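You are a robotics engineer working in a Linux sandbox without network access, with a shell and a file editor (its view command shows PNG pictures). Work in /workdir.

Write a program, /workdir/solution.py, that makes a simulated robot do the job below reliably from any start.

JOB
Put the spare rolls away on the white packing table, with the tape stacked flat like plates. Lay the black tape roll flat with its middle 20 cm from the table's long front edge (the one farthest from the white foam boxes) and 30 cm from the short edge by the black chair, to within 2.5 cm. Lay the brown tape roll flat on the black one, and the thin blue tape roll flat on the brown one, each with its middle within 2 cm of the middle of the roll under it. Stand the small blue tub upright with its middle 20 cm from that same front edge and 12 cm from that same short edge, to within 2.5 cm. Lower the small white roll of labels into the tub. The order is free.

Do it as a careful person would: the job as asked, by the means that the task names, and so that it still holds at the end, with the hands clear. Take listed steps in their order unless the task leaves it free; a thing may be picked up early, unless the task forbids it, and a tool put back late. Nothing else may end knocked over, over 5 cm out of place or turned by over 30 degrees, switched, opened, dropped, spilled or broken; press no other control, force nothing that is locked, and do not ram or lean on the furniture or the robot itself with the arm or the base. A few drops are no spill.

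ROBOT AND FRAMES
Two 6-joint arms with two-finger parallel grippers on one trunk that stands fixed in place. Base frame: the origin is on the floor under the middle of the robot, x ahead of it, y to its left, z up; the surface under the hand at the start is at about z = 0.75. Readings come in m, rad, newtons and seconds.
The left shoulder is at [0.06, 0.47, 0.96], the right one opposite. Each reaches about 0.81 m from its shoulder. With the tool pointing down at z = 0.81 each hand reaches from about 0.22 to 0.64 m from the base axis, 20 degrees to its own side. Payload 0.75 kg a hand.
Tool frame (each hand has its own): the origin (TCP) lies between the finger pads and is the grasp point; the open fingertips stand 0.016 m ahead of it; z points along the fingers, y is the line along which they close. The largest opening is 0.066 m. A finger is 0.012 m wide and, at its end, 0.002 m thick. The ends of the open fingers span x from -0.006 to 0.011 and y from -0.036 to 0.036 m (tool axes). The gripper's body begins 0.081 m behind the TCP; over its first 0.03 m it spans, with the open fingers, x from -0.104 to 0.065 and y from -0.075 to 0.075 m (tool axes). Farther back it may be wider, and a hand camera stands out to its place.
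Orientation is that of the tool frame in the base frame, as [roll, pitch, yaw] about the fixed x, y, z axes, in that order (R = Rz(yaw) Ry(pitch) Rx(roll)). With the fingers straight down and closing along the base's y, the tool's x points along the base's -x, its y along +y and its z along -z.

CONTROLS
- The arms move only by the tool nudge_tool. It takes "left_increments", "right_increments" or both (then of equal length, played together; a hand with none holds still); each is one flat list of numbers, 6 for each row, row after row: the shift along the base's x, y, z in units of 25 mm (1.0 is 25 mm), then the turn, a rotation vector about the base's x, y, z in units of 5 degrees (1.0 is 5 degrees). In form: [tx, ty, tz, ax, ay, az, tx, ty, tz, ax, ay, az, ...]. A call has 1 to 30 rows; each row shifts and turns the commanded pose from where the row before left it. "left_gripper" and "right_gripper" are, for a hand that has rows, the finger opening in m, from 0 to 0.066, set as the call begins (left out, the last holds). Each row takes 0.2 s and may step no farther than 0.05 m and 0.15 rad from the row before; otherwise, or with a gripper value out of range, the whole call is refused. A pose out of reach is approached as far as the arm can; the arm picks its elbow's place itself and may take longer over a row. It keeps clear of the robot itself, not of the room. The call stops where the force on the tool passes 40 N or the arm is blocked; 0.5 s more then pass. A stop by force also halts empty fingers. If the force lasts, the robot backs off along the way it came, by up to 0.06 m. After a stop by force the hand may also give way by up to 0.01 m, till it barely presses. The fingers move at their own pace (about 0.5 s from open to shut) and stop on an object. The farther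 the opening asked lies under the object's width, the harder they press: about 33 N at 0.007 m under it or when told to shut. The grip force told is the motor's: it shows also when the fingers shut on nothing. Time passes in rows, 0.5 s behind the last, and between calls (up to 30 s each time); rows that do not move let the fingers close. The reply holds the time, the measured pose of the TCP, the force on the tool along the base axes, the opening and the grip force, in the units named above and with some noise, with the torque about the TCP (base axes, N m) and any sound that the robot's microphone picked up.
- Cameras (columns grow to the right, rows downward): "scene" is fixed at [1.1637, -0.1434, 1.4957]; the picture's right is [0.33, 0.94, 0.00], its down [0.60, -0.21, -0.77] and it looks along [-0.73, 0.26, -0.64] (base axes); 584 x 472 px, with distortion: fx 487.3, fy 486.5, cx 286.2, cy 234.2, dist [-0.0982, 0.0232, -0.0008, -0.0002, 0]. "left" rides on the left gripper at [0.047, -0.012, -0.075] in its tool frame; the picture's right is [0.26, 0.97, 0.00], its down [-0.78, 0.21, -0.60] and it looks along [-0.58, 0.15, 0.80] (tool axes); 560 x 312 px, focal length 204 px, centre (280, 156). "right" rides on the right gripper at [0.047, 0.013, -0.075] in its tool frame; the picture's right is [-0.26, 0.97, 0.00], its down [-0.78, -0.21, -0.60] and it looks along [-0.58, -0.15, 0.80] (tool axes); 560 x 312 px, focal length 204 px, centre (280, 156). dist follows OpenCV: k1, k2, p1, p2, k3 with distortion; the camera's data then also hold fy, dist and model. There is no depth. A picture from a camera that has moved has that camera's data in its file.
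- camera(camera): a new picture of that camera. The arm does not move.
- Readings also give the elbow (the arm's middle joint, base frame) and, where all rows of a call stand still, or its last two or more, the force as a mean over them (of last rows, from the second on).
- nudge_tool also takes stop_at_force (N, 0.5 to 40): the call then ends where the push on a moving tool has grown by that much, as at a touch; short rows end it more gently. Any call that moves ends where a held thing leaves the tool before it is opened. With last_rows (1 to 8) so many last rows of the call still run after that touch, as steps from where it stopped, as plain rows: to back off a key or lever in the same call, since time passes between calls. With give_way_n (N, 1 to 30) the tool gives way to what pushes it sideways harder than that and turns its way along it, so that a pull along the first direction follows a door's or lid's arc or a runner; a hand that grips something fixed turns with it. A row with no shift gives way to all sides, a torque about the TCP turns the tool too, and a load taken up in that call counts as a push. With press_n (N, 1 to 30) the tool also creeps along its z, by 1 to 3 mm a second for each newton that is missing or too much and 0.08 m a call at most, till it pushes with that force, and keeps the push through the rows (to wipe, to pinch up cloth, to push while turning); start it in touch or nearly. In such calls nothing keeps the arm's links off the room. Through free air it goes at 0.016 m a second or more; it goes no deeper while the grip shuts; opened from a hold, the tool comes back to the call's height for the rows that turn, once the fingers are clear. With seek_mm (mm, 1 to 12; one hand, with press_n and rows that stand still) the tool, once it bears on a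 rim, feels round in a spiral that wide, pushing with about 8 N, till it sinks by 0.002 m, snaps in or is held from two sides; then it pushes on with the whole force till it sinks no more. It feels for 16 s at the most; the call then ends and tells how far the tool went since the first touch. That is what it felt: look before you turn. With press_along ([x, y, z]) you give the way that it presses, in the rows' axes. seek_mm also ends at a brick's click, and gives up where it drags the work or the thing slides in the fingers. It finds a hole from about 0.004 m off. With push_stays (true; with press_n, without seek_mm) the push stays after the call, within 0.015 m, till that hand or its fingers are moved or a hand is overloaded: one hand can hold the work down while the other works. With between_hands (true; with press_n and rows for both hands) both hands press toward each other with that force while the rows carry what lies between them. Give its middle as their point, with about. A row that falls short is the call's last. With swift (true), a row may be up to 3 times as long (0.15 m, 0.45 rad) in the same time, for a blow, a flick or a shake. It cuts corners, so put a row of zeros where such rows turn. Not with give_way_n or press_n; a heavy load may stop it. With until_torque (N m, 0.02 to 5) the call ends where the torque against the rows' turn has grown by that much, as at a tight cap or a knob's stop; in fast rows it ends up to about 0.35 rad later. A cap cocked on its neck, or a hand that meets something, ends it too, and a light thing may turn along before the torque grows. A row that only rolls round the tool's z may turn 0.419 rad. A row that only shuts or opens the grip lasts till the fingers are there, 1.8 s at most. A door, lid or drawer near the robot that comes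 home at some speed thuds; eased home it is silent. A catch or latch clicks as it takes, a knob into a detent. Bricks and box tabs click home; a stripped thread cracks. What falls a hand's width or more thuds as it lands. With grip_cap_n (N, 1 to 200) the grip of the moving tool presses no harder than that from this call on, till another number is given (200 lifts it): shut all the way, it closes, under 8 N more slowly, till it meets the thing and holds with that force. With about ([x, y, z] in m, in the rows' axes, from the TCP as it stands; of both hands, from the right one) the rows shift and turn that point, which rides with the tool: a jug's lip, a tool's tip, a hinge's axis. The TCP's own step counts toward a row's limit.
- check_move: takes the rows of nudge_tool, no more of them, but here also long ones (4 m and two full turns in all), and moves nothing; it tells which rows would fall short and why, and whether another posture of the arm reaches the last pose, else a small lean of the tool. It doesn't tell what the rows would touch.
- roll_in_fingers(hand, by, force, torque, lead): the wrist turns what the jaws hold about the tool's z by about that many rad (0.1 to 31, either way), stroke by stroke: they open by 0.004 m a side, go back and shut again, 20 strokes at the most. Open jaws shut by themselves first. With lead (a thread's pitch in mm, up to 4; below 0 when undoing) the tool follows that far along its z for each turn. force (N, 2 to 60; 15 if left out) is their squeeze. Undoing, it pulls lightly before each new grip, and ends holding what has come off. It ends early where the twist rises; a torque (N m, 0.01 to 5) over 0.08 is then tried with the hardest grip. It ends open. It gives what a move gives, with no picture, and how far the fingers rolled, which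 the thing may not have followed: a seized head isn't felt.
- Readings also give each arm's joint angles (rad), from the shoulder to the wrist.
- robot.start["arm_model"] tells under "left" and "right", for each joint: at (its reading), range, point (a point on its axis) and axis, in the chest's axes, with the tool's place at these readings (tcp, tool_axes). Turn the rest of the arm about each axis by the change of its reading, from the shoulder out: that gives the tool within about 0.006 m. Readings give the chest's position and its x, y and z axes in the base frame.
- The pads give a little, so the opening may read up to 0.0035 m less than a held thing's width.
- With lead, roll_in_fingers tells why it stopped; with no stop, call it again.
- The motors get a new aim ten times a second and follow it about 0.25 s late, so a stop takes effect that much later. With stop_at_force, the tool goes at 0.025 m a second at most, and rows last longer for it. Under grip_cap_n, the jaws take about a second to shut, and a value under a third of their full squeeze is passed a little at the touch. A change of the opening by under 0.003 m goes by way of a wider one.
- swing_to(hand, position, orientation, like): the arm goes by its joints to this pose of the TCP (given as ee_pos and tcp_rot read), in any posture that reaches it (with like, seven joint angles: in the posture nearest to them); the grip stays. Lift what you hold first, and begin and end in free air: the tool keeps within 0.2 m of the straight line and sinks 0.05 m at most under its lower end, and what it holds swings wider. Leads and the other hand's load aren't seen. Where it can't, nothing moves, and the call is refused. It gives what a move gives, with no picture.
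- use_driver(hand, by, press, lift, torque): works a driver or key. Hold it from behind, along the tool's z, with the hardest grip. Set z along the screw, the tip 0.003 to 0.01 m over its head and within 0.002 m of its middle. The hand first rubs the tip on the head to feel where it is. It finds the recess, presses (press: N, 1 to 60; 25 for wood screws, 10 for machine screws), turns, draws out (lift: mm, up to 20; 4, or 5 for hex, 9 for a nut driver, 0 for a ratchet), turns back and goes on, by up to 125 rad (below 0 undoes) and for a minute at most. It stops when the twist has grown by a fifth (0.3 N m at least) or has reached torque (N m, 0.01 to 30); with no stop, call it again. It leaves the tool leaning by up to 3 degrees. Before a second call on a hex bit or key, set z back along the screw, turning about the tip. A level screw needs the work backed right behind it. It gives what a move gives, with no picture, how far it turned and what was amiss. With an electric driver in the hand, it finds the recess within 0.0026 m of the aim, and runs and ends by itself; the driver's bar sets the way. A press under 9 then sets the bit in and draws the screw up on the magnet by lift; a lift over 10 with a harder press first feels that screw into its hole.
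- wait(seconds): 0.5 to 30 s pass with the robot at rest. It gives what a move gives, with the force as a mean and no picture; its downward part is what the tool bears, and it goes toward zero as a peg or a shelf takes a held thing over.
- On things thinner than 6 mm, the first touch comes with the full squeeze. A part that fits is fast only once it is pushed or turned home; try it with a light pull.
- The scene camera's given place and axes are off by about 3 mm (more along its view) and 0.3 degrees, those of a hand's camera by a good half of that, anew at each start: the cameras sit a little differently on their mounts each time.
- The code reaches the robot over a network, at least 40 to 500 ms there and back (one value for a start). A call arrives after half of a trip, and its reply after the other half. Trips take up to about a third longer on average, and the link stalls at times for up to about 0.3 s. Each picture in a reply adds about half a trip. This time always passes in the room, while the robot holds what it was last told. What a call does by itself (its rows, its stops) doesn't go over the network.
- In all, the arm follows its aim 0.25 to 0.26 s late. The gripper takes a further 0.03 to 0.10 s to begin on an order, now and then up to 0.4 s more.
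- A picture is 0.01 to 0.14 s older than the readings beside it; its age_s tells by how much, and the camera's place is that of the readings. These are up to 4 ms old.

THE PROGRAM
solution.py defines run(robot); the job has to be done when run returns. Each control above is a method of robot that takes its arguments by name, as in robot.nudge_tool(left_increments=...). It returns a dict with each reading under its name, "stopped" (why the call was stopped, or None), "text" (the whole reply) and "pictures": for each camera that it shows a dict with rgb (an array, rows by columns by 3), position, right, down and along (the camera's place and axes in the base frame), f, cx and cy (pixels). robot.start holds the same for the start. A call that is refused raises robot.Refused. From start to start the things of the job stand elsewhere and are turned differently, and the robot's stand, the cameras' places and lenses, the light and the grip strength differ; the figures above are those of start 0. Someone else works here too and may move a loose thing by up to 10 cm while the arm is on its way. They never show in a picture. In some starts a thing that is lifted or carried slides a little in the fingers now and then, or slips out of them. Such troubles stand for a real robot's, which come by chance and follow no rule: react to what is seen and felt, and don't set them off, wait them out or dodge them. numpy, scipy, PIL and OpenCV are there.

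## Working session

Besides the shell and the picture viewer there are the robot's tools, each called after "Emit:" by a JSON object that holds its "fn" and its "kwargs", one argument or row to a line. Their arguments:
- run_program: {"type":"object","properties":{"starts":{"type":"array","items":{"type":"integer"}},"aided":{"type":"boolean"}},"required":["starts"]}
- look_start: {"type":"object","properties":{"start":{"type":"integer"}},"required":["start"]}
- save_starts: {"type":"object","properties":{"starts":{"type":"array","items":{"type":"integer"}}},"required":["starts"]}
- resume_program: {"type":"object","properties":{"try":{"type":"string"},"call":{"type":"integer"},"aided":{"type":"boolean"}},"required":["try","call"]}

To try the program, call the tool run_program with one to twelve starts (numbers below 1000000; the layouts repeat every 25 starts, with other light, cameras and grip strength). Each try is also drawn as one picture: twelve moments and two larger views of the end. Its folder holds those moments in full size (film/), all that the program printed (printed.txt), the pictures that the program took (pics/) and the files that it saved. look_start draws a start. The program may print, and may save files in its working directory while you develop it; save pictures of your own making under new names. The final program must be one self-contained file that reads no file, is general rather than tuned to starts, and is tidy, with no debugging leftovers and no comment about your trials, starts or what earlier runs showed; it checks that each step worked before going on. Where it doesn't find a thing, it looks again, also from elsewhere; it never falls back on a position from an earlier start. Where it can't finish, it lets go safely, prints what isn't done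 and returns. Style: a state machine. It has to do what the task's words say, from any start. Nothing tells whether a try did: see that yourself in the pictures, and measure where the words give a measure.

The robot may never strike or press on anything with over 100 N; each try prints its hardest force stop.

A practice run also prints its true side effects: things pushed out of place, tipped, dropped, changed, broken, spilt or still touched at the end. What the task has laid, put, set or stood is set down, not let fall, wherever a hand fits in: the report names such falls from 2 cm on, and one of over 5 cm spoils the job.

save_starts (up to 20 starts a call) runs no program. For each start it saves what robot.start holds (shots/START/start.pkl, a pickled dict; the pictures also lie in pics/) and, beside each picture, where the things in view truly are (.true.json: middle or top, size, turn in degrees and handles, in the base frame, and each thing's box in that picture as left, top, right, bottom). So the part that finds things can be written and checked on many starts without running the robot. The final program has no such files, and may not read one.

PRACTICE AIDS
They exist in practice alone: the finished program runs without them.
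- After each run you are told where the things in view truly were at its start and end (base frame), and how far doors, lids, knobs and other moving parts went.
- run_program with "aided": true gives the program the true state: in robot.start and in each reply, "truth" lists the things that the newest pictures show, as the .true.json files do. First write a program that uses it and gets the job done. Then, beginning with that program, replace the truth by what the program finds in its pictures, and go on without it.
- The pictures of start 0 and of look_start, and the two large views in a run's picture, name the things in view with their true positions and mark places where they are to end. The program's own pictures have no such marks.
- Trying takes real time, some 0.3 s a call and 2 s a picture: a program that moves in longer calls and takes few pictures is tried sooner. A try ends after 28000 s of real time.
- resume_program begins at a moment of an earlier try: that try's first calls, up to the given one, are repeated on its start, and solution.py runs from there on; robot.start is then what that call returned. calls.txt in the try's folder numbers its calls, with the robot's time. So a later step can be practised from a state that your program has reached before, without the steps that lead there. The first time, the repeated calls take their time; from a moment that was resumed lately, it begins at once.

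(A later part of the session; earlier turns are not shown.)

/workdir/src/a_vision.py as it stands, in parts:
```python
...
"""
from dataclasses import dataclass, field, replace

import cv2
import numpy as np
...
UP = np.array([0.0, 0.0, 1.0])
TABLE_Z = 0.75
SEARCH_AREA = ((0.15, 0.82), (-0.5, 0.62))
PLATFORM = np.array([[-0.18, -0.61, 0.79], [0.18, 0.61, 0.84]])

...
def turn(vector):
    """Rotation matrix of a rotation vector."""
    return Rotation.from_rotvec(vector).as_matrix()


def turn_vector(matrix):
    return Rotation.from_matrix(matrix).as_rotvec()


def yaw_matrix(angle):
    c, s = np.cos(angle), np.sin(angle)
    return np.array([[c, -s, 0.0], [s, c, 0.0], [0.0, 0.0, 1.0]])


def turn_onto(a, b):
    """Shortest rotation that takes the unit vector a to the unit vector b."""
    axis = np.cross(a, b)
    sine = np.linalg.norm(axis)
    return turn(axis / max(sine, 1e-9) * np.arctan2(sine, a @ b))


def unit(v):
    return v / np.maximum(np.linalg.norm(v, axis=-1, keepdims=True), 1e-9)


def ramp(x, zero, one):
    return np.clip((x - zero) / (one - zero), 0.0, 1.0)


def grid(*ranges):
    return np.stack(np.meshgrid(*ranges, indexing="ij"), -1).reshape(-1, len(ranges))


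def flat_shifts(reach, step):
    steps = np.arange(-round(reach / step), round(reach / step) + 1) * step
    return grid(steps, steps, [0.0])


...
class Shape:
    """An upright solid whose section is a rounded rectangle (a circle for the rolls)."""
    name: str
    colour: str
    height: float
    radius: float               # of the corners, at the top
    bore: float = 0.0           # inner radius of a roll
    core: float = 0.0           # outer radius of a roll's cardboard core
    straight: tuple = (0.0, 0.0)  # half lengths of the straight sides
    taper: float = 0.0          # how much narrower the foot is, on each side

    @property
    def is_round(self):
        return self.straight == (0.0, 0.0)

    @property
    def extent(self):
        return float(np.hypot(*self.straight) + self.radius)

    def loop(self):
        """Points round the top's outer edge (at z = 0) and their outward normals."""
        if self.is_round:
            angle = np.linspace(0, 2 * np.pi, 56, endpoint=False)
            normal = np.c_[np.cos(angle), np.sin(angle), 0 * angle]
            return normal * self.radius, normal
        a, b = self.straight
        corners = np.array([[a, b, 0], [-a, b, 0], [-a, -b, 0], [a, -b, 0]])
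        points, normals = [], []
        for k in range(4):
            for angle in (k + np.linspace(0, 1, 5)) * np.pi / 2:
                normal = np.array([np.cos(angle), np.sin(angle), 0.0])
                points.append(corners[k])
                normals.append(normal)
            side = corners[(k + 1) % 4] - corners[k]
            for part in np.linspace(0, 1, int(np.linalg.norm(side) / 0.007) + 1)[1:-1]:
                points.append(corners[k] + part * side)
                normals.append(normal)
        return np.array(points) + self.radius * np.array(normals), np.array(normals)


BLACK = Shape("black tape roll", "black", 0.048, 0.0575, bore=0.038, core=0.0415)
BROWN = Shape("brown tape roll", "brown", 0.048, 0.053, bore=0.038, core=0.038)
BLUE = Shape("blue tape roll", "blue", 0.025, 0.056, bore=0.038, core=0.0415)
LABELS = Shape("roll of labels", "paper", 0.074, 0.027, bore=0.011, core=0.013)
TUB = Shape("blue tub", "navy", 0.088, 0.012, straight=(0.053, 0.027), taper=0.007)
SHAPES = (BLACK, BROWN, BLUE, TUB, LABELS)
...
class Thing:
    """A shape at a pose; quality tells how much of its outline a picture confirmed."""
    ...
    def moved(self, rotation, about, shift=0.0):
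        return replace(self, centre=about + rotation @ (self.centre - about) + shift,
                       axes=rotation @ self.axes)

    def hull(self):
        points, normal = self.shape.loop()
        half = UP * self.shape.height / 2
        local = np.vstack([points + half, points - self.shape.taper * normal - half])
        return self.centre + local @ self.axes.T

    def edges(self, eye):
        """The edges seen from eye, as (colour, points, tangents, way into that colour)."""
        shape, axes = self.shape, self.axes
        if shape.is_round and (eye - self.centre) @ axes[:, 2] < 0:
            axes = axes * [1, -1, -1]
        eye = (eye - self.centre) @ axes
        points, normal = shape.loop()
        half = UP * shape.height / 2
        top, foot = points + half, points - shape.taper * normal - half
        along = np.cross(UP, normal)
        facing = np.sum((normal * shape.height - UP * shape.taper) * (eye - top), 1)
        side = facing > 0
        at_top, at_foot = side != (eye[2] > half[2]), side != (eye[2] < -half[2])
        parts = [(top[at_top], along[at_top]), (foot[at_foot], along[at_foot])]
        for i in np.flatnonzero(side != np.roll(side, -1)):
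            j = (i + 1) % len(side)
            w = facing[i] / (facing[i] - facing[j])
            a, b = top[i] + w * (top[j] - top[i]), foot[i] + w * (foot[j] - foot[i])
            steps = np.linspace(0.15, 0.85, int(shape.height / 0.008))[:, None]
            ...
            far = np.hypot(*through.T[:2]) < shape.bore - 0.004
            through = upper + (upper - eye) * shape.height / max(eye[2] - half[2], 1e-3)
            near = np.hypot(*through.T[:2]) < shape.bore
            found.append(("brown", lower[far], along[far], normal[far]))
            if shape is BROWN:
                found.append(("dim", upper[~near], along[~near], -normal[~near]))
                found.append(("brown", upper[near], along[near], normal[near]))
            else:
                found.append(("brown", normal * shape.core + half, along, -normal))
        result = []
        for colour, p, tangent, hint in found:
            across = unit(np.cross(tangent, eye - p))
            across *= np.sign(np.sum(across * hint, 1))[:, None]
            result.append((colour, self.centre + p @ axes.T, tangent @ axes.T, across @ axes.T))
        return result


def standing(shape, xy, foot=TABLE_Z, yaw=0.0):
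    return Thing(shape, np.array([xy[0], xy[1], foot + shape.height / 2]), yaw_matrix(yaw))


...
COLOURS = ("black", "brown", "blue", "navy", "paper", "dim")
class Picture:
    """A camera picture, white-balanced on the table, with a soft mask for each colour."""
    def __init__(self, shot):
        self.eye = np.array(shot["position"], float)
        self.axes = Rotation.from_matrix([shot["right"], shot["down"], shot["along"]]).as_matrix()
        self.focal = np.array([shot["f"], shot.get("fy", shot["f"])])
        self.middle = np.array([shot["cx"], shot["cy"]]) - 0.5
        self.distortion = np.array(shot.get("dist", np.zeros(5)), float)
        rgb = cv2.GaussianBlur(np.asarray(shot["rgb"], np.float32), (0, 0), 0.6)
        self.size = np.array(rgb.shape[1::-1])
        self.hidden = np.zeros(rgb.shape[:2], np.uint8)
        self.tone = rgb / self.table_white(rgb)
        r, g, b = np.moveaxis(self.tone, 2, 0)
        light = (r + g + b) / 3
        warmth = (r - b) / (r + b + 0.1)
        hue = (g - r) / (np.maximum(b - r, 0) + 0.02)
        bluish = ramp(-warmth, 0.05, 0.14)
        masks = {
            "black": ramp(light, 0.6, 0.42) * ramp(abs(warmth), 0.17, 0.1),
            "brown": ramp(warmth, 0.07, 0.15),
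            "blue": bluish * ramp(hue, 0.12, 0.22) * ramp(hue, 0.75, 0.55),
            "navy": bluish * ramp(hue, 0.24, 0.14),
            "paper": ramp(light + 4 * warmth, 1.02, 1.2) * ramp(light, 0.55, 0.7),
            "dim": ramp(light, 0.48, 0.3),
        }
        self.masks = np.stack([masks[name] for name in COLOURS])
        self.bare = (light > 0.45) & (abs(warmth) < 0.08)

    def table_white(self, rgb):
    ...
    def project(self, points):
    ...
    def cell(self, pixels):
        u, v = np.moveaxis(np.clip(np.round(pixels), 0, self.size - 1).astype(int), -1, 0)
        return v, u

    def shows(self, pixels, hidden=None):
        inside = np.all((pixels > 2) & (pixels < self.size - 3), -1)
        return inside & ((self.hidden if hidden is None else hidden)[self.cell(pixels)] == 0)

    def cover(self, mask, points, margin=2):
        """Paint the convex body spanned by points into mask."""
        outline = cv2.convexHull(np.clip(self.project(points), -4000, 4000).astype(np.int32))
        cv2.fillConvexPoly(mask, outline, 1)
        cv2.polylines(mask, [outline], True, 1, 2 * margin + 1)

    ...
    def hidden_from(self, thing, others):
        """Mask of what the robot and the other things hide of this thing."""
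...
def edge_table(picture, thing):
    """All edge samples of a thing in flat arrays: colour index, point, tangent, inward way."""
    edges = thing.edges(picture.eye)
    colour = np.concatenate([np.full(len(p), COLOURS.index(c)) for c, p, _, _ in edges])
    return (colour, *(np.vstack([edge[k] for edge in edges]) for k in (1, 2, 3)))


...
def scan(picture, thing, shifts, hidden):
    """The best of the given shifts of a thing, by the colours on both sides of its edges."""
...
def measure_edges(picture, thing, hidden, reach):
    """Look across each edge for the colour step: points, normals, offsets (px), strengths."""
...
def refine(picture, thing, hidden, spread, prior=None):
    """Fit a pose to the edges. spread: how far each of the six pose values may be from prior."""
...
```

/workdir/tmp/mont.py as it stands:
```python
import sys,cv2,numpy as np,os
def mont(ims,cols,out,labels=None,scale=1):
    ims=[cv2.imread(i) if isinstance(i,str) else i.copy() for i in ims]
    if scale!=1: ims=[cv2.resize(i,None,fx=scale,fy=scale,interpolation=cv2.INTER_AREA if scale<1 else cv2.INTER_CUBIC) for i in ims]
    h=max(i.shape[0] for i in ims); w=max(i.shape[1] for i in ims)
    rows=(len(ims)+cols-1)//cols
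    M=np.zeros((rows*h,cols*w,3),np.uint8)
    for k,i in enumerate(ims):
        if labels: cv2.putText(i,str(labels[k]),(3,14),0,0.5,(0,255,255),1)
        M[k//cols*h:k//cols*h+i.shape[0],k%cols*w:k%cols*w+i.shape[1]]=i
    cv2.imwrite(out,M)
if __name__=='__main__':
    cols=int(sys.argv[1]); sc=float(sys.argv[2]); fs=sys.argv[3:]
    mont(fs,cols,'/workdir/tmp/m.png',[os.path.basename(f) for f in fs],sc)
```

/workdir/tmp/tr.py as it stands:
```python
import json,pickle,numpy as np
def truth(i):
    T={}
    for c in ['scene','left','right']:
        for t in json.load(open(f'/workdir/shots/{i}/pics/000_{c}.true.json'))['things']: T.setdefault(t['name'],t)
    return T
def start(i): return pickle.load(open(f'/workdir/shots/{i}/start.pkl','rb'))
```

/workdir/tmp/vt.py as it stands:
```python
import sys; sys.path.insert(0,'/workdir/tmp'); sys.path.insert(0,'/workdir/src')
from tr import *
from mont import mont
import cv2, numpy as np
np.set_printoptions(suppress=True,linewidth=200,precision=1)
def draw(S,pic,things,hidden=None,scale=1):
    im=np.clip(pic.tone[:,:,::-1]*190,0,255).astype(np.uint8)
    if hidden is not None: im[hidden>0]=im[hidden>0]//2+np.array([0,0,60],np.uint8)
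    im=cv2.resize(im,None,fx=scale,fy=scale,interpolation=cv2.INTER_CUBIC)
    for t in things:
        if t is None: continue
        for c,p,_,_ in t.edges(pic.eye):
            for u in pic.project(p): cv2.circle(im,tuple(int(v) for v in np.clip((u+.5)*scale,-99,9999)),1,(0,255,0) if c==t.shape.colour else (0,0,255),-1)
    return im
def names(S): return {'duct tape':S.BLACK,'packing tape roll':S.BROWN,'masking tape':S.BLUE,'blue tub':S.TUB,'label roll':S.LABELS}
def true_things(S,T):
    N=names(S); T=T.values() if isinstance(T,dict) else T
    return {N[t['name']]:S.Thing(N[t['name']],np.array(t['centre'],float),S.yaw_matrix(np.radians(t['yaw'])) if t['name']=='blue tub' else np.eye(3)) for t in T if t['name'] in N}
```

```bash
cd /workdir; cat >> src/a_vision.py <<'E'


# ---------------------------------------------------------------- the hand's own shape

# One finger's outer corners in the tool frame, with y counted from half the opening.
FINGER_WEDGE = np.array([[-0.002, -0.002, 0.017], [0.011, -0.002, 0.017], [0.011, 0.001, 0.017],
                         [-0.002, 0.001, 0.017], [0.02, 0.003, -0.031], [0.02, 0.026, -0.031],
                         [-0.012, 0.026, -0.031], [-0.021, 0.006, -0.056], [-0.021, 0.028, -0.056],
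                         [0.02, 0.028, -0.062], [0.02, 0.007, -0.062], [0.0, 0.007, -0.075]])
FINGER_KNUCKLE = np.array([[x, y, z] for y in (0.005, 0.028) for x, z in
                           ((0.02, -0.036), (0.026, -0.043), (0.0285, -0.05), (0.026, -0.056),
                            (0.021, -0.06), (0.0, -0.075), (0.0, -0.04))])


def fingers(position, axes, opening):
    """The corners of the fingers' convex parts in the base frame."""
    return [position + ((part + [0, opening / 2, 0]) * [1, side, 1]) @ axes.T
            for side in (1, -1) for part in (FINGER_WEDGE, FINGER_KNUCKLE)]
E
cat > tmp/hd.py <<'E'
from vt import *
import pickle
from scipy.spatial.transform import Rotation as Rot
def hand_views(S,runs=('005_start3','005_start9','005_start20')):
    for run in runs:
        L=pickle.load(open(f'/workdir/runs/{run}/log.pkl','rb')); TT=true_things(S,L[0][2]['truth'])
        for k,(tag,a,r) in enumerate(L):
            TT=dict(TT); TT.update(true_things(S,r.get('truth',[])))
            if isinstance(a,str) and a!='scene':
                prev=L[k-1][2]; pic=S.Picture(r['pictures'][a])
                p=np.array(prev[a+'_ee_pos']); R=Rot.from_euler('xyz',prev[a+'_tcp_rot']).as_matrix()
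                for f in S.fingers(p,R,prev[a+'_finger_gap']): pic.cover(pic.hidden,f,4)
                yield run,k,a,names(S).get(tag),pic,TT,p,R,prev
E
cat > tmp/t2.py <<'E'
from hd import *
import a_vision as S
ims=[];lab=[]
for run,k,h,sh,pic,TT,p,R,prev in hand_views(S):
    if sh is None: continue
    t=TT[sh]; hid=pic.hidden_from(t,TT.values())
    a=S.scan(pic,t,S.flat_shifts(0.04,0.004),hid)
    sp=[.02,.02,.015,.07,.07,0.1 if sh is S.TUB else 0]
    b=S.refine(pic,a,hid,sp); b=S.refine(pic,b,hid,sp,a)
    c=b.moved(S.turn_onto(b.axes[:,2],S.UP),p)
    print(run[4:],k,h[0],sh.name[:6],f'{a.quality:.2f} {b.quality:.2f}',(b.centre-t.centre)*1000,np.degrees(S.turn_vector(b.axes@t.axes.T)),(c.centre-t.centre)*1000)
    ims.append(draw(S,pic,[b],pic.hidden)); lab.append(f'{k} {b.quality:.2f}')
mont([ims[i] for i in (1,3,4,6,7,9,11,13,15,17,19,20)],3,'/workdir/tmp/m.png')
E
cd tmp && python3 t2.py
```

```text
start3 6 l black  0.82 0.92 [ 4.5 -3.1 -1.8] [-0.2 -1.6 -0. ] [ 0.2 -2.6 -2.6]
start3 8 l black  0.87 0.97 [ 3.3 -3.  -1.6] [-0.2 -1.5 -0. ] [ 0.2 -2.6 -2. ]
start3 11 l roll o 0.87 0.95 [ 2.2 -6.1 -0.5] [-0.5 -0.5  0. ] [ 0.7 -4.7 -1. ]
start3 13 l roll o 0.92 0.92 [ 0.9 -4.8 -1.2] [-1.  -0.9  0. ] [-0.8 -2.8 -1.3]
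start3 20 l roll o 0.78 0.95 [ 1.5 -5.  -1.3] [-1.  -0.8  0. ] [-0.1 -3.1 -0.7]
start3 23 l brown  0.84 0.90 [-0.2 -6.   4. ] [-0.7 -1.   0. ] [-2.6 -4.1  2.8]
start3 25 l brown  0.88 0.94 [ 0.7 -6.3  1.4] [-1.1 -1.4  0. ] [-1.9 -4.3  1.2]
start3 28 l blue t 0.86 0.89 [ 5.9 -5.3 -2.6] [-0.5 -3.2 -0.8] [-3.6 -3.8 -4.4]
start3 30 l blue t 0.90 0.82 [-2.9  0.5  0.3] [-0.4 -1.5  0.1] [-5.7  1.3 -1.1]
start3 37 l blue t 0.89 0.87 [ 4.7 -6.7  1.1] [-0.4 -2.7 -0.7] [-0.1 -6.  -3.8]
start3 40 l blue t 0.83 0.96 [ 4.6 -2.4 -0. ] [ 0.  -1.6 -0. ] [ 0.7 -2.4 -1. ]
start3 42 l blue t 0.86 0.96 [ 4.4 -1.8 -0.7] [ 0.2 -1.6  0. ] [ 0.9 -2.2 -1. ]
start3 55 r roll o 0.92 0.96 [-0.9 10.7  1.6] [ 0.9 -2.1 -0. ] [-6.7  8.3  0.3]
start3 57 r roll o 0.84 0.91 [-3.7 10.6  1.5] [ 1.1 -3.   0. ] [-9.2  8.6  1.1]
start3 64 r roll o 0.92 0.96 [-2.7  9.4  0.7] [ 1.  -2.9 -0. ] [-8.2  7.6  1.2]
start3 67 r brown  0.80 0.91 [1.4 8.5 2.1] [ 0.9 -2.9  0. ] [-5.8  6.2  1.1]
start3 69 r brown  0.85 0.96 [0.4 9.2 2.7] [ 0.7 -3.  -0. ] [-5.1  7.9  1.9]
start3 72 r blue t 0.72 0.89 [5.4 9.8 5.8] [-1.9 -4.8  2.2] [-7.3 14.4 -2.2]
start3 74 r blue t 0.69 0.91 [ 2.6 15.8 10.1] [-0.6 -5.2  4.6] [-6.4 16.5  1. ]
start3 81 r blue t 0.66 0.87 [ 2.7 18.  10.8] [-0.  -4.7  5.1] [-4.3 17.8  1.4]
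start9 6 l black  0.79 0.85 [-10.4 -13.9   1. ] [-3.  2.  0.] [-4.7 -5.5 -0.9]
start9 8 l black  0.91 0.95 [-9.4 -8.9 -1. ] [-2.6  2.  -0. ] [-5.4 -3.6 -1.1]
start9 11 l roll o 0.89 0.96 [-14.8  -7.3   0. ] [-0.9  1.  -0. ] [-11.9  -4.6  -0.6]
start9 13 l roll o 0.88 0.96 [-11.3  -4.4   0.5] [-1.3  1.2  0. ] [-9.  -2.   0.3]
start9 20 l roll o 0.84 0.96 [-12.   -4.6   0.5] [-1.   0.9  0. ] [-10.2  -2.7   0.4]
start9 23 l brown  0.88 0.90 [-14.6  -3.2   1.5] [-1.6  3.7 -0. ] [-4.6  1.   1.3]
start9 25 l brown  0.92 0.96 [-12.6  -2.3   1.4] [-1.3  4.1  0. ] [-4.9  0.3  1.9]
start9 28 l blue t 0.87 0.90 [-5.3 -4.8 -2.1] [-2.6  0.9  2.7] [-2.9  2.4 -3. ]
start9 30 l blue t 0.90 0.93 [-4.3 -2.9 -1.6] [-3.4  0.8  1.7] [-2.9  3.6 -2.2]
start9 37 l blue t 0.92 0.94 [-4.4 -1.6 -2.8] [-3.3  1.9  2.1] [-1.1  4.3 -1.7]
start9 40 l blue t 0.89 0.97 [-7.3 -6.7 -1.1] [-3.3  1.9  0. ] [-3.3  0.5 -0.2]
start9 42 l blue t 0.92 0.96 [-7.2 -8.4 -1. ] [-3.4  1.7 -0. ] [-3.6 -1.2 -0.8]
start9 55 r roll o 0.92 0.95 [-5.5  3.3  0.2] [0.4 0.5 0. ] [-4.2  2.2  0.1]
start9 57 r roll o 0.84 0.93 [-3.7  1.4  1.9] [0.6 0.7 0. ] [-2.5  0.3  1.6]
start9 64 r roll o 0.88 0.96 [-4.   1.1  1.9] [ 0.5  0.6 -0. ] [-2.7 -0.   1.8]
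start9 67 r brown  0.85 0.90 [-8.4  4.1  4.2] [ 0.8  1.8 -0. ] [-3.9  2.2  3.6]
start9 69 r brown  0.87 0.96 [-6.5  3.2  4.5] [0.6 1.7 0. ] [-3.   2.   3.9]
start20 6 l black  0.88 0.94 [10.3  3.4 -2.1] [ 2.  -1.7  0. ] [ 5.4 -2.3 -2.6]
start20 8 l black  0.90 0.93 [ 8.   1.3 -2.1] [ 2.  -1.8 -0. ] [ 4.1 -2.8 -2.9]
start20 11 l roll o 0.91 0.95 [10.   1.4 -3.5] [ 0.5 -0.8  0. ] [ 7.6 -0.1 -3.6]
start20 13 l roll o 0.90 0.93 [ 7.3  0.3 -3.6] [ 0.5 -1.8  0. ] [ 3.6 -0.6 -3.4]
start20 20 l roll o 0.81 0.88 [ 6.3  0.4 -3.2] [ 0.5 -1.4  0. ] [ 3.7 -0.5 -3.2]
start20 23 l brown  0.88 0.94 [ 4.7 -0.8  1. ] [ 1. -2.  0.] [ 0.  -3.3  0.4]
start20 25 l brown  0.88 0.93 [ 4.3  0.4 -3.9] [ 1.9 -2.1  0. ] [ 0.  -3.6 -3. ]
start20 28 l blue t 0.81 0.97 [ 4.   4.2 -5.3] [ 2.9 -1.  -0. ] [ 1.5 -2.9 -3.2]
start20 30 l blue t 0.89 0.96 [ 5.   2.9 -1.8] [ 2.3 -1.1 -0. ] [ 2.6 -2.3 -2.1]
start20 43 r black  0.89 0.90 [ 3.8  4.7 -5.8] [-1.4 -1.8 -0. ] [-0.5  8.  -4.2]
start20 45 r black  0.90 0.89 [ 3.   5.6 -6.6] [-1.2 -2.  -0. ] [-1.1  8.  -6.4]
start20 48 r roll o 0.92 0.94 [ 6.2  1.9 -7.3] [-0.8 -0.6 -0. ] [ 4.4  4.2 -6.9]
start20 50 r roll o 0.91 0.93 [ 5.4  2.7 -6. ] [-0.3 -1.1 -0. ] [ 3.3  3.3 -5.9]
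start20 57 r roll o 0.92 0.95 [ 6.2  1.9 -6.7] [-0.3 -1.1  0. ] [ 3.7  2.5 -6.3]
start20 60 r brown  0.87 0.93 [ 5.5  0.4 -4.8] [-1.3 -1.4  0. ] [ 1.8  4.  -4.1]
start20 62 r brown  0.89 0.95 [ 5.8  0.2 -3.6] [-1.4 -1.2 -0. ] [ 3.2  3.2 -3.1]
start20 65 r blue t 0.93 0.92 [11.3  3.3 -2.7] [-1.1 -3.3  2.2] [ 2.9  5.9 -8.6]
start20 67 r blue t 0.89 0.89 [ 6.7  2.7 -2.3] [-2.6 -2.3  0.7] [ 2.4  7.3 -3.5]
start20 74 r blue t 0.91 0.87 [ 6.2  3.1 -3.4] [-2.2 -2.9  1.4] [ 1.3  6.7 -5. ]
```

View /workdir/tmp/m.png

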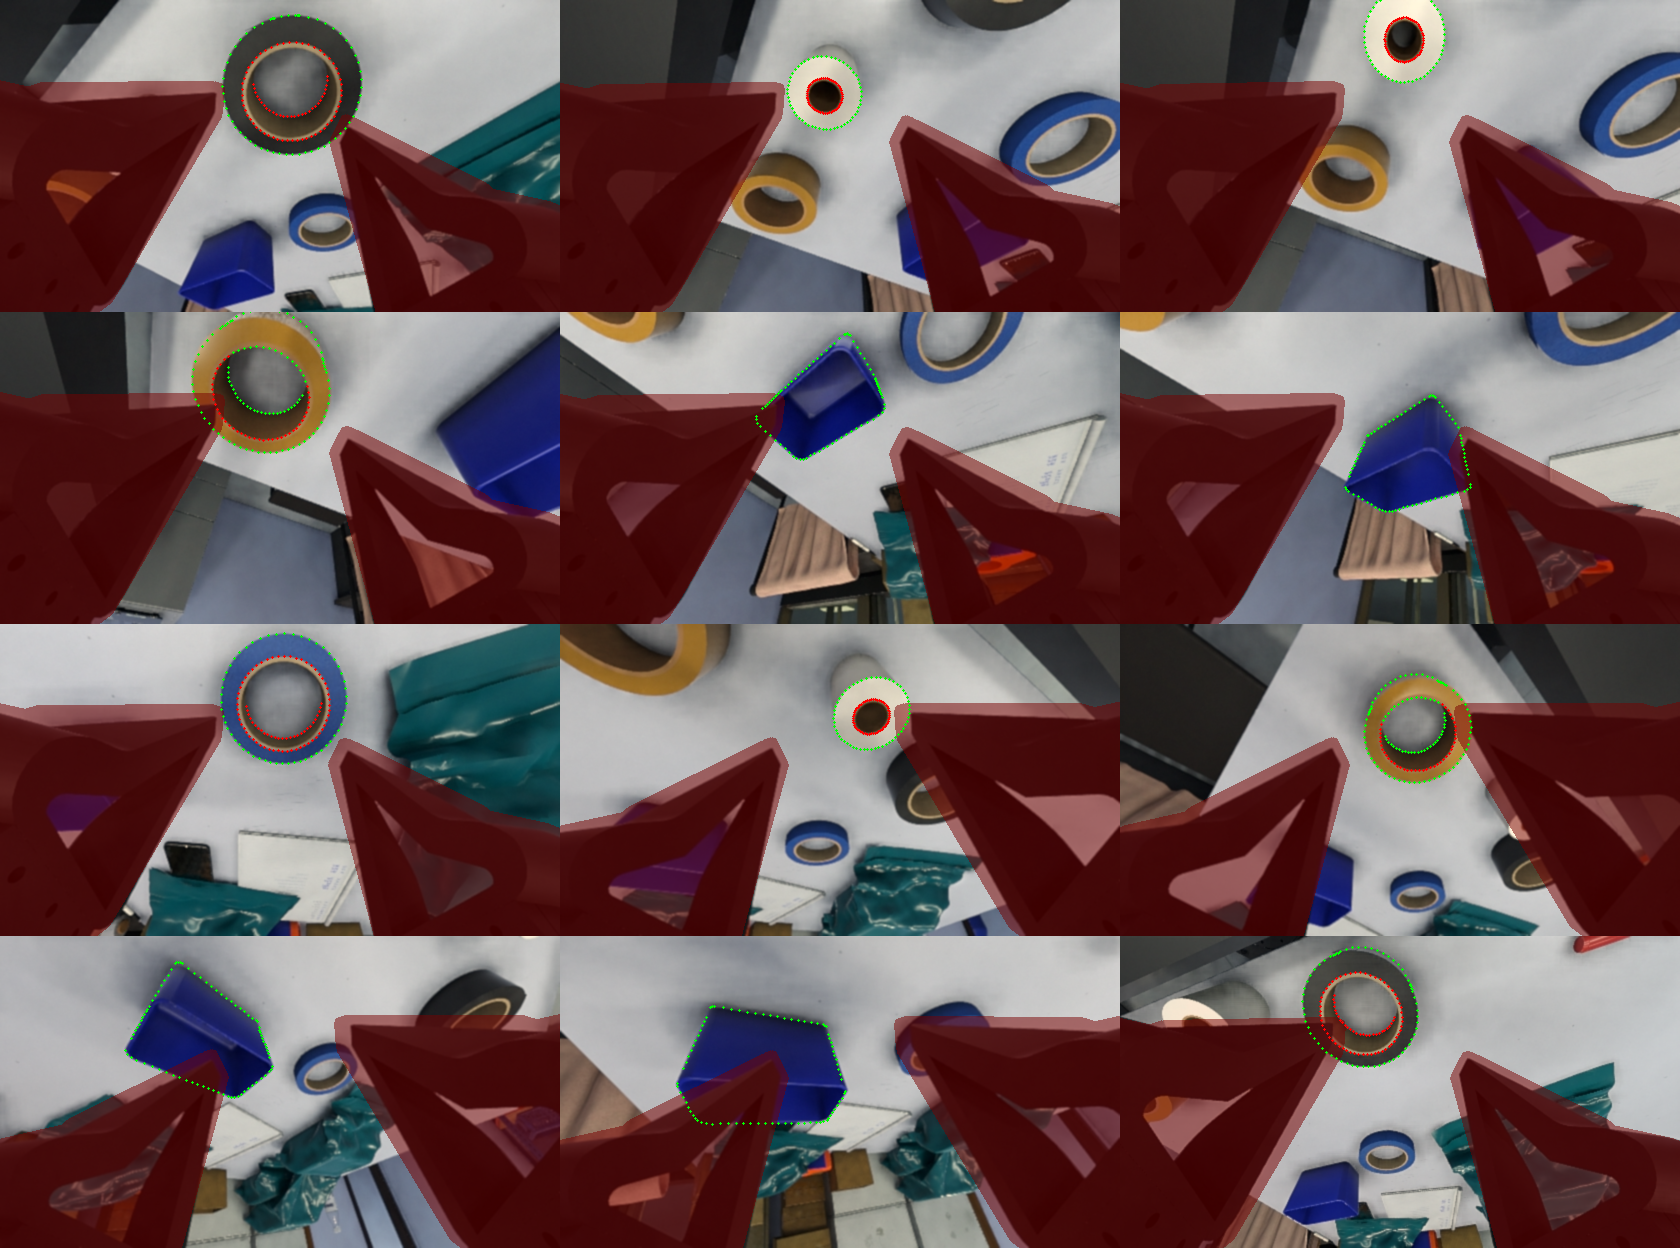

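```bash
cd /workdir; python3 - <<'E'
s=open('src/a_vision.py').read()
old=s[s.index("    def loop(self):"):s.index("BLACK = Shape")]
new='''    @cache
    def loops(self):
        """Points round the outer edges of the top and of the foot, and their outward normals."""
        half = UP * self.height / 2
        if self.is_round:
            angle = np.linspace(0, 2 * np.pi, 56, endpoint=False)
            normal = np.c_[np.cos(angle), np.sin(angle), 0 * angle]
            return normal * self.radius + half, normal * self.radius - half, normal
        signs = np.array([[1, 1, 0], [-1, 1, 0], [-1, -1, 0], [1, -1, 0]])
        spots, normals = [], []
        for k in range(4):
            for angle in (k + np.linspace(0, 1, 5)) * np.pi / 2:
                spots.append(signs[k])
                normals.append([np.cos(angle), np.sin(angle), 0.0])
            for part in np.linspace(0, 1, int(self.straight[k % 2] / 0.0035))[1:-1]:
                spots.append(signs[k] + part * (signs[(k + 1) % 4] - signs[k]))
                normals.append(normals[-1])
        spots, normal = np.array(spots), np.array(normals)
        top = spots * [*self.straight, 0] + self.radius * normal
        return top + half, top - spots * [*self.taper, 0] - half, normal


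'''
s=s.replace(old,new).replace("from dataclasses import dataclass, field, replace\n","from dataclasses import dataclass, field, replace\nfrom functools import cache\n")
s=s.replace("taper: float = 0.0          #","taper: tuple = (0.0, 0.0)   #").replace("taper=0.007","taper=(0.007, 0.007)")
s=s.replace('''        points, normal = self.shape.loop()
        half = UP * self.shape.height / 2
        local = np.vstack([points + half, points - self.shape.taper * normal - half])
        return self.centre + local @ self.axes.T''','''        return self.centre + np.vstack(self.shape.loops()[:2]) @ self.axes.T''')
s=s.replace('''        points, normal = shape.loop()
        half = UP * shape.height / 2
        top, foot = points + half, points - shape.taper * normal - half
        along = np.cross(UP, normal)
        facing = np.sum((normal * shape.height - UP * shape.taper) * (eye - top), 1)''','''        top, foot, normal = shape.loops()
        half = UP * shape.height / 2
        along = np.cross(UP, normal)
        facing = np.sum(np.cross(along, top - foot) * (eye - top), 1)''')
open('src/a_vision.py','w').write(s)
E
cat > tmp/t3.py <<'E'
from hd import *
import a_vision as S
from dataclasses import replace
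from scipy.optimize import least_squares
views=list(hand_views(S))
def calib(sh,setter,x0):
    data=[]
    for run,k,h,_,pic,TT,p,R,prev in views:
        if _ is None: continue
        t=TT[sh]; hid=pic.hidden_from(t,TT.values())
        if pic.shows(pic.project(t.hull()),hid).mean()<0.8 or np.linalg.norm(t.centre-pic.eye)>0.33: continue
        a=S.scan(pic,t,S.flat_shifts(0.04,0.004),hid); sp=[.02,.02,.015,.07,.07,0.1 if sh is S.TUB else 0]
        b=S.refine(pic,a,hid,sp); b=S.refine(pic,b,hid,sp,a)
        if b.quality>0.7: data.append([pic,hid,b,a,sp])
    x=np.array(x0)
    def put(x):
        for k,v in setter(x).items(): object.__setattr__(sh,k,v)
        S.Shape.loops.cache_clear()
    for it in range(6):
        H=0;g=0;rs=[]
        for d in data:
            pic,hid,b,a,sp=d; put(x); b=d[2]=S.refine(pic,b,hid,sp,a)
            col,pts,n,off,st,seen=S.measure_edges(pic,b,hid,3); px=pic.project(pts); J=[]
            for i in range(len(x)):
                put(x+1e-7*np.eye(len(x))[i]); p2=S.edge_table(pic,b)[1]
                J.append(np.sum((pic.project(p2)-px)*n,1)/1e-7 if len(p2)==len(pts) else 0*off)
            ways=[np.broadcast_to(a_,pts.shape) for a_ in np.eye(3)]+[np.cross(a_,pts-b.centre) for a_ in np.eye(3)]
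            J+= [np.sum((pic.project(pts+1e-6*w)-px)*n,1)/1e-6 for w in ways]
            J=np.array(J).T; w=st*seen/(1+off**2); A=(J.T*w)@J+np.diag(np.r_[np.zeros(len(x)),np.maximum(sp,1e-6)**-2*4]); r=(J.T*w)@off; m=len(x)
            K=A[:m,m:]@np.linalg.inv(A[m:,m:]); H=H+A[:m,:m]-K@A[m:,:m]; g=g+r[:m]-K@r[m:]; rs+=list(off[(st*seen)>0.5])
        x=x+np.linalg.solve(H,g)
    put(x); print(sh.name,len(data),(x*1000).round(2).tolist(),np.median(np.abs(rs)).round(2),np.mean([d[2].quality for d in data]).round(2))
calib(S.BLACK,lambda x:dict(bore=x[0],core=x[1]),[.038,.0415])
calib(S.BLUE,lambda x:dict(bore=x[0],core=x[1]),[.038,.0415])
calib(S.BROWN,lambda x:dict(bore=x[0],radius=x[1]),[.038,.053])
calib(S.LABELS,lambda x:dict(core=x[0]),[.013])
calib(S.TUB,lambda x:dict(radius=x[0],straight=(.065-x[0],x[3]-x[0]),taper=(x[1],x[2])),[.012,.007,.007,.039])
E
cd tmp; python3 t3.py
```

```text
black tape roll 7 [38.01, 41.23] 0.11 0.92
blue tape roll 6 [38.16, 41.35] 0.09 0.96
brown tape roll 11 [37.83, 53.83] 0.09 0.93
roll of labels 20 [13.05] 0.21 0.94
blue tub 7 [11.23, 5.5, 8.52, 39.17] 0.17 0.92
```

```bash
cd /workdir; python3 - <<'E'
s=open('src/a_vision.py').read()
s=s.replace("bore=0.038, core=0.0415","bore=0.038, core=0.0413").replace('0.048, 0.053, bore','0.048, 0.0535, bore')
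s=s.replace("0.088, 0.012, straight=(0.053, 0.027), taper=(0.007, 0.007)","0.088, 0.011, straight=(0.054, 0.028), taper=(0.006, 0.008)")
s=s.replace('''    def hull(self):''','''    @property
    def foot(self):
        return float(self.hull()[:, 2].min())

    @property
    def top(self):
        return float(self.hull()[:, 2].max())

    def offset_from(self, point):
        return float(np.hypot(*(self.centre[:2] - point[:2])))

    def distance(self, points, hollow=True):
        """Signed distance of points from this thing's wall, or from all of its volume."""
        shape = self.shape
        local = (points - self.centre) @ self.axes
        down = np.clip(0.5 - local[..., 2:] / shape.height, 0, 1)
        corner = abs(local[..., :2]) - shape.straight + down * shape.taper
        across = (np.linalg.norm(np.maximum(corner, 0), axis=-1)
                  + np.minimum(corner.max(-1), 0) - shape.radius)
        if hollow:
            across = np.maximum(across, -across - shape.wall)
        beyond = abs(local[..., 2]) - shape.height / 2
        return (np.hypot(np.maximum(across, 0), np.maximum(beyond, 0))
                + np.minimum(np.maximum(across, beyond), 0))

    def hull(self):''')
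s=s.replace('''    @property
    def extent(self):''','''    @property
    def wall(self):
        return self.radius - self.bore if self.is_round else 0.002

    @property
    def extent(self):''')
s=s.replace("        self.bare = (light > 0.45) & (abs(warmth) < 0.08)\n","        self.light = light\n        self.bare = (light > 0.45) & (abs(warmth) < 0.08)\n")
open('src/a_vision.py','w').write(s)
E
cat > src/b_scene.py <<'E'


# ---------------------------------------------------------------- reading the scene

@dataclass
class Table:
    """The corner between the front edge and the short edge on the robot's right."""
    corner: np.ndarray
    yaw: float

    def spot(self, from_front, from_short):
        return self.corner + yaw_matrix(self.yaw) @ [from_front, from_short, 0.0]

    def margin(self, points):
        """How far points lie inside of these two edges."""
        return np.min(((points - self.corner) @ yaw_matrix(self.yaw))[..., :2], -1)


def edge_steps(picture, hidden, yaw, axis, places, span):
    """Brightness step onto the table across lines: one row for each place, nan where hidden."""
    axes = yaw_matrix(yaw)
    points = places[:, None, None] * axes[:, axis] + span[:, None] * axes[:, 1 - axis] + UP * TABLE_Z
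    pixels = picture.project(points)
    inward = 1.2 * unit(picture.project(points + 1e-3 * axes[:, axis]) - pixels)
    inner, outer = (map_coordinates(picture.light, [p[..., 1], p[..., 0]], order=1, mode="nearest")
                    for p in (pixels + inward, pixels - inward))
    step = (inner - outer) * picture.bare[picture.cell(pixels + 3 * inward)]
    return np.where(picture.shows(pixels, hidden), step, np.nan)


def find_table(picture, things):
    """The innermost long straight steps toward the robot and toward its right, or None."""
    hidden = picture.hidden.copy()
    for thing in things:
        picture.cover(hidden, thing.hull())
    places = np.arange(0.05, 0.45, 0.002), np.arange(-0.62, 0.1, 0.002)
    spans = np.arange(-0.2, 0.9, 0.01), np.arange(0.22, 0.8, 0.005)

    def support(yaw, axis):
        step = edge_steps(picture, hidden, yaw, axis, places[axis], spans[axis])
        shown = np.isfinite(step).sum(1) + 8
        return (np.nansum(ramp(step, 0.015, 0.08), 1) / shown,
                np.nansum(np.clip(step, 0, 0.4), 1) / shown)

    def sharpness(yaw):
        return sum(np.max(np.prod(support(yaw, axis), 0)) for axis in (0, 1))

    yaw = max(np.radians(np.arange(-10, 10.1, 1.0)), key=sharpness)
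    yaw = max(yaw + np.radians(np.arange(-0.75, 0.8, 0.125)), key=sharpness)
    corner = []
    for axis in (0, 1):
        share, strength = support(yaw, axis)
        if share.max() < 0.4:
            return None
        innermost = np.flatnonzero(share > 0.8 * share.max())[-1]
        near = np.flatnonzero(abs(places[axis] - places[axis][innermost]) < 0.018)
        weight = np.maximum(strength[near] - 0.7 * strength[near].max(), 0)
        corner.append(weight @ places[axis][near] / weight.sum())
    return Table(yaw_matrix(yaw) @ [*corner, TABLE_Z], float(yaw))


def fit_near(picture, guess, others, reach):
    """Fit a thing within reach of a guess; its height stays, and its lean if it lies flat."""
    hidden = picture.hidden_from(guess, others)
    found = scan(picture, guess, flat_shifts(reach, 0.005), hidden)
    lean = 0.15 if guess.lean > 0.1 else 0.0
    yaw = 0.2 if lean or not guess.shape.is_round else 0.0
    return refine(picture, found, hidden, [0.05, 0.05, lean / 50, lean, lean, yaw])


def search_table(picture, shape, postures, others):
    """Look all over the table for a shape in the given postures; the few best fits."""
    tell = picture.masks[COLOURS.index("brown" if shape is BLACK else shape.colour)]
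    total = cv2.integral(tell * (picture.hidden == 0))
    anchors = grid(*(np.arange(low, high, 0.05) for low, high in SEARCH_AREA), [TABLE_Z])
    box = grid([-0.025, 0.025], [-0.025, 0.025], [0, shape.height])
    pixels = picture.project(anchors[:, None] + box)
    (v0, u0), (v1, u1) = picture.cell(pixels.min(1)), picture.cell(pixels.max(1))
    share = (total[v1, u1] - total[v0, u1] - total[v1, u0] + total[v0, u0]) / ((v1 - v0) * (u1 - u0) + 1)
    guesses = []
    for anchor in anchors[share > 0.03]:
        for axes in postures:
            thing = Thing(shape, np.zeros(3), axes)
            thing.centre = anchor - UP * thing.foot
            guesses.append(scan(picture, thing, flat_shifts(0.025, 0.00625), picture.hidden))
    guesses.sort(key=lambda thing: -thing.quality)
    return [fit_near(picture, guess, others, 0.01) for guess in guesses[:5]]


def postures(shape, upset):
    """How a shape may rest: upright or, after a fall, leaning or on its side."""
    if not upset:
        return [yaw_matrix(a) for a in np.radians([0] if shape.is_round else np.arange(0, 180, 15))]
    leans = [[0, np.pi / 2, 0]]
    if shape in (BLACK, BROWN, BLUE):
        leans += [[0, lean, 0] for lean in (0.3, 0.55, 0.85, 1.15)]
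    tipped = [turn(lean) for lean in leans]
    if shape is TUB:
        tipped.append(turn([np.pi / 2, 0, 0]))
    return [yaw_matrix(a) @ axes for axes in tipped for a in np.radians(np.arange(0, 360, 20))]


def rests_on(thing, under):
    """Whether a roll lies flat on another one, or the labels are down in the tub."""
    if under.shape is TUB:
        return (thing.shape is LABELS and under.lean < 0.3 and thing.foot < under.top - 0.03
                and under.distance(thing.centre, hollow=False) < 0)
    return (thing.lean < 0.15 and abs(thing.foot - under.top) < 0.012
            and thing.offset_from(under.centre) < under.shape.radius)


def find_thing(picture, shape, last, others):
    """The best pose of one shape among the others: where it last was, on or in them, or anywhere."""
    def possible(thing):
        return all(rests_on(thing, other) or rests_on(other, thing)
                   or other.distance(thing.hull(), hollow=False).min() > -0.009 for other in others)

    def best(found):
        return max(filter(possible, found), key=lambda thing: thing.quality, default=None)

    found = [fit_near(picture, last, others, 0.03)] if last else []
    for other in others:
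        if other.lean > 0.15 or shape is TUB or other.shape is LABELS:
            continue
        if other.shape is TUB and shape is not LABELS:
            continue
        foot = other.foot + TUB_FLOOR if other.shape is TUB else other.top
        raised = fit_near(picture, standing(shape, other.centre, foot), others, 0.045)
        if rests_on(raised, other):
            found.append(raised)
    for upset in (False, True):
        thing = best(found)
        if thing and thing.quality > (FOUND if upset else SURE):
            break
        found += search_table(picture, shape, postures(shape, upset), others)
    thing = best(found)
    return thing if thing and thing.quality > DOUBTFUL else None


def find_things(picture, last):
    """All things in a scene picture. The second round knows what hides what."""
    things = {}
    for _ in range(2):
        for shape in SHAPES:
            others = [thing for thing in things.values() if thing.shape is not shape]
            hint = things.pop(shape, None) or last.get(shape)
            thing = find_thing(picture, shape, hint, others)
            if thing:
                things[shape] = thing
    return things


def find_clutter(picture, table, things):
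    """Points on the table where something else than the job's things shows."""
    hidden = picture.hidden.copy()
    for thing in things:
        picture.cover(hidden, thing.hull(), 5)
    spots = grid(*(np.arange(low, high + 0.1, 0.01) for low, high in SEARCH_AREA), [TABLE_Z + 0.01])
    spots = spots[table.margin(spots) > 0.03]
    pixels = picture.project(spots)
    covered = cv2.erode((~picture.bare).astype(np.uint8), np.ones((3, 3), np.uint8))
    return spots[picture.shows(pixels, hidden) & (covered[picture.cell(pixels)] > 0)]
E
python3 - <<'E'
s=open('/workdir/src/a_vision.py').read()
s=s.replace("PLATFORM = np","TUB_FLOOR = 0.004\nDOUBTFUL, FOUND, SURE = 0.4, 0.55, 0.75     # levels of a fit's quality\nPLATFORM = np")
open('/workdir/src/a_vision.py','w').write(s)
E
cat > tmp/build.sh <<'E'
cat /workdir/src/[a-z]_*.py > /workdir/tmp/sol.py
E
sh tmp/build.sh
cat > tmp/t4.py <<'E'
from vt import *
import sol as S, time
E=[]
for i in range(33):
    pic=S.Picture(start(i)['pictures']['scene']); T=truth(i); TT=true_things(S,T); out=[]; t0=time.time()
    pic.cover(pic.hidden,S.grid(*S.PLATFORM.T))
    F=S.find_things(pic,{}); t1=time.time(); tab=S.find_table(pic,F.values())
    d={sh:F[sh].centre-TT[sh].centre for sh in F}; m=np.median(list(d.values()),0)
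    for sh in S.SHAPES: out.append(f"{F[sh].quality:.2f} {np.linalg.norm(d[sh]-m)*1000:4.1f}" if sh in F else '---------')
    c=np.array(T['front packing table strip']['top'])+[-0.135,-0.607,0]
    e=(tab.spot(.2,.2)-c-[.2,.2,0]-m)[:2]*1000 if tab else None; E.append(e)
    print(f'{i:2}',' | '.join(out),e,tab and round(np.degrees(tab.yaw),2),round(t1-t0,1),round(time.time()-t1,1))
print(np.mean([e for e in E if e is not None],0))
E
cd tmp; python3 t4.py
```

```text
 0 0.93  1.7 | 0.85  0.6 | 0.65  1.6 | 0.81  3.8 | 0.96  0.9 [ 2.4 -0.9] 0.12 1.4 0.5
 1 0.79  0.4 | 0.62  0.7 | 0.63  1.0 | 0.79  0.1 | 0.95  0.0 [7.2 0.8] 0.0 1.6 0.5
 2 0.87  0.3 | 0.93  0.1 | 0.53  1.3 | 0.66  2.1 | 0.96  0.3 [4.8 0.1] -0.12 13.2 0.5
 3 0.89  0.3 | 0.90  0.5 | 0.60  1.4 | 0.68  0.5 | 0.96  0.2 [23.7  0.5] -0.38 10.1 0.5
 4 0.85  0.7 | 0.92  0.7 | 0.68  0.5 | 0.73  3.2 | 0.95  0.5 [7.9 1.8] 0.12 4.0 0.5
 5 0.93  0.8 | 0.90  0.6 | 0.61  0.7 | 0.86  1.7 | 0.95  0.0 [22.9  1.3] -0.12 1.4 0.5
 6 0.88  1.2 | 0.91  0.6 | 0.65  1.1 | 0.83  0.7 | 0.96  0.6 [18.5  1.4] 0.0 1.5 0.5
 7 0.90  1.2 | 0.89  2.4 | 0.73  0.7 | 0.85  5.3 | 0.96  0.6 [ 7.2 -4.8] 0.0 2.0 0.5
 8 0.72  1.2 | 0.86  0.6 | 0.61  1.1 | 0.84  0.9 | 0.96  0.6 [7.  0.4] -0.25 1.8 0.5
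 9 0.93  1.2 | 0.92  0.9 | 0.69  2.1 | 0.92  9.4 | 0.95  1.2 [-0.7  7.8] -0.38 2.0 0.5
10 0.95  0.6 | 0.92  2.7 | 0.72  1.1 | 0.86  3.5 | 0.92 106.0 [10.2  4.6] 0.25 2.4 0.5
11 0.87  1.0 | 0.91  0.1 | 0.59 19.0 | 0.70  1.7 | 0.96  0.9 [24.  -0.3] -0.12 7.7 0.5
12 0.91  1.7 | 0.94  0.6 | 0.60  0.9 | 0.76  2.2 | 0.96  0.8 [23.4  0.5] 0.12 1.6 0.5
13 0.92  1.6 | 0.83  2.0 | 0.62  1.5 | 0.78  2.2 | 0.94  0.8 [ 5.6 -0.1] 0.38 1.5 0.5
14 0.89  0.6 | 0.95  0.3 | 0.63  1.0 | 0.80  0.2 | 0.96  0.0 [5.2 1.1] -0.25 1.4 0.5
15 0.88  0.2 | 0.85  0.8 | 0.73  0.7 | 0.76  4.3 | 0.96  0.0 [ 7.6 -1.2] 0.12 3.1 0.5
16 0.85  0.6 | 0.65  0.0 | 0.64  0.7 | 0.75  1.2 | 0.96  0.9 [ 6.7 -1.2] 0.0 1.6 0.5
17 0.88  3.3 | 0.87  3.1 | 0.74  5.8 | 0.61  4.9 | 0.96  1.0 [ 3.4 -3.6] 0.0 3.2 0.6
18 0.86  0.6 | 0.86  0.5 | 0.54  1.2 | 0.75  1.6 | 0.94  0.7 [5.4 0. ] -0.25 15.1 0.5
19 0.93  0.7 | 0.88  0.5 | 0.74  0.7 | 0.92  4.0 | 0.96  1.3 [6.7 1.1] 0.0 2.3 0.5
20 0.88  1.1 | 0.93  0.5 | 0.60  1.6 | 0.75  0.1 | 0.96  0.5 [1.6 2.2] -0.25 1.8 0.5
21 0.87  2.8 | 0.87  1.0 | 0.61 20.9 | 0.73  1.1 | 0.96  1.6 [-19.9  -1. ] 0.12 10.1 0.6
22 0.86  0.9 | 0.78  1.2 | 0.60  1.8 | 0.81  1.3 | 0.96  0.5 [ 5.  -0.5] -0.38 1.6 0.5
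23 0.94  2.4 | 0.94  0.7 | 0.76  2.4 | 0.69  7.9 | 0.96 91.6 [ 6.6 -0.7] 0.0 3.1 0.5
24 0.89  0.0 | 0.90  0.7 | 0.57  0.6 | 0.77  0.7 | 0.83  0.7 [14.6  0.7] 0.0 1.4 0.6
25 0.88  0.5 | 0.84  0.1 | 0.68  1.4 | 0.88  0.2 | 0.96  0.3 [ 6.4 -1.5] 0.0 2.1 0.8
26 0.86  0.8 | 0.95  2.4 | 0.60  2.1 | 0.59  2.2 | 0.96  0.9 [6.5 3.2] -0.25 2.6 0.7
27 0.90  0.4 | 0.95  1.0 | 0.62  1.0 | 0.80  0.5 | 0.96  0.6 [20.1  0.6] -0.12 1.8 0.6
28 0.94  0.5 | 0.94  1.3 | 0.65  1.1 | 0.77  2.1 | 0.96  0.8 [-20.8   1.7] -0.62 1.7 0.6
29 0.84  0.5 | 0.72  1.3 | 0.69  0.9 | 0.94  4.6 | 0.96  0.2 [ 6.1 -1.4] 0.12 2.2 0.8
30 0.88  0.0 | 0.86  0.6 | 0.69  0.8 | 0.83  1.7 | 0.95  0.2 [ 7.8 -0.4] 0.12 2.2 0.8
31 0.81  0.2 | 0.93  1.7 | 0.66  1.5 | 0.83  2.2 | 0.96  0.9 [8.1 1.8] 0.12 2.8 0.6
32 0.92  2.3 | 0.93  2.1 | 0.67  3.0 | 0.78  4.3 | 0.96  0.9 [16.6 -3.9] -0.38 2.8 0.8
[7.8 0.3]
```

```bash
cd /workdir; python3 - <<'E'
s=open('src/a_vision.py').read()
s=s.replace('''            else:
                found.append(("brown", normal * shape.core + half, along, -normal))''','''            elif shape is BLACK:
                found.append(("brown", normal * shape.core + half, along, -normal))
            else:
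                found.append(("blue", normal * shape.core + half, along, normal))''')
open('src/a_vision.py','w').write(s)
s=open('src/b_scene.py').read()
s=s.replace("if other.shape is TUB and shape is not LABELS:","if (other.shape is TUB) != (shape is LABELS):").replace("other.distance(thing.hull(), hollow=False).min() > -0.009 for","other.distance(thing.hull(), hollow=shape is LABELS).min() > -0.009\n                   for")
open('src/b_scene.py','w').write(s)
E
sh tmp/build.sh; cat > tmp/t5.py <<'E'
from vt import *
import sol as S, time
ims=[]
for i in (3,21,28,12):
    pic=S.Picture(start(i)['pictures']['scene']); T=truth(i); TT=true_things(S,T)
    pic.cover(pic.hidden,S.grid(*S.PLATFORM.T))
    c=np.array(T['front packing table strip']['top'])+[-0.135,-0.607,0]
    P=S.grid(np.arange(0.08,0.3,0.0015),np.arange(-0.3,0.9,0.0015),[0.75]); u=pic.project(P).astype('float32').reshape(147,-1,2)
    im=cv2.remap(draw(S,pic,[],pic.hidden),u[...,0],u[...,1],cv2.INTER_CUBIC); im[int((c[0]+.005-.08)/.0015),::20]=(0,255,0); ims.append(im)
mont(ims,2,'m1.png'); ims=[]
for i in (9,23,17,26,2,11,7,0):
    pic=S.Picture(start(i)['pictures']['scene']); T=truth(i); TT=true_things(S,T)
    t=S.fit_near(pic,TT[S.TUB],[],0.03); im=draw(S,pic,[t],None,4); u=pic.project(t.centre)*4
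    ims.append(cv2.getRectSubPix(im,(400,380),tuple(u)))
mont(ims,4,'m2.png')
a=cv2.imread('m1.png');b=cv2.imread('m2.png'); w=min(a.shape[1],b.shape[1]); cv2.imwrite('m.png',np.vstack([a[:,:w],b[:,:w]]))
E
cd tmp; python3 t5.py
```

```text
(no output)
```

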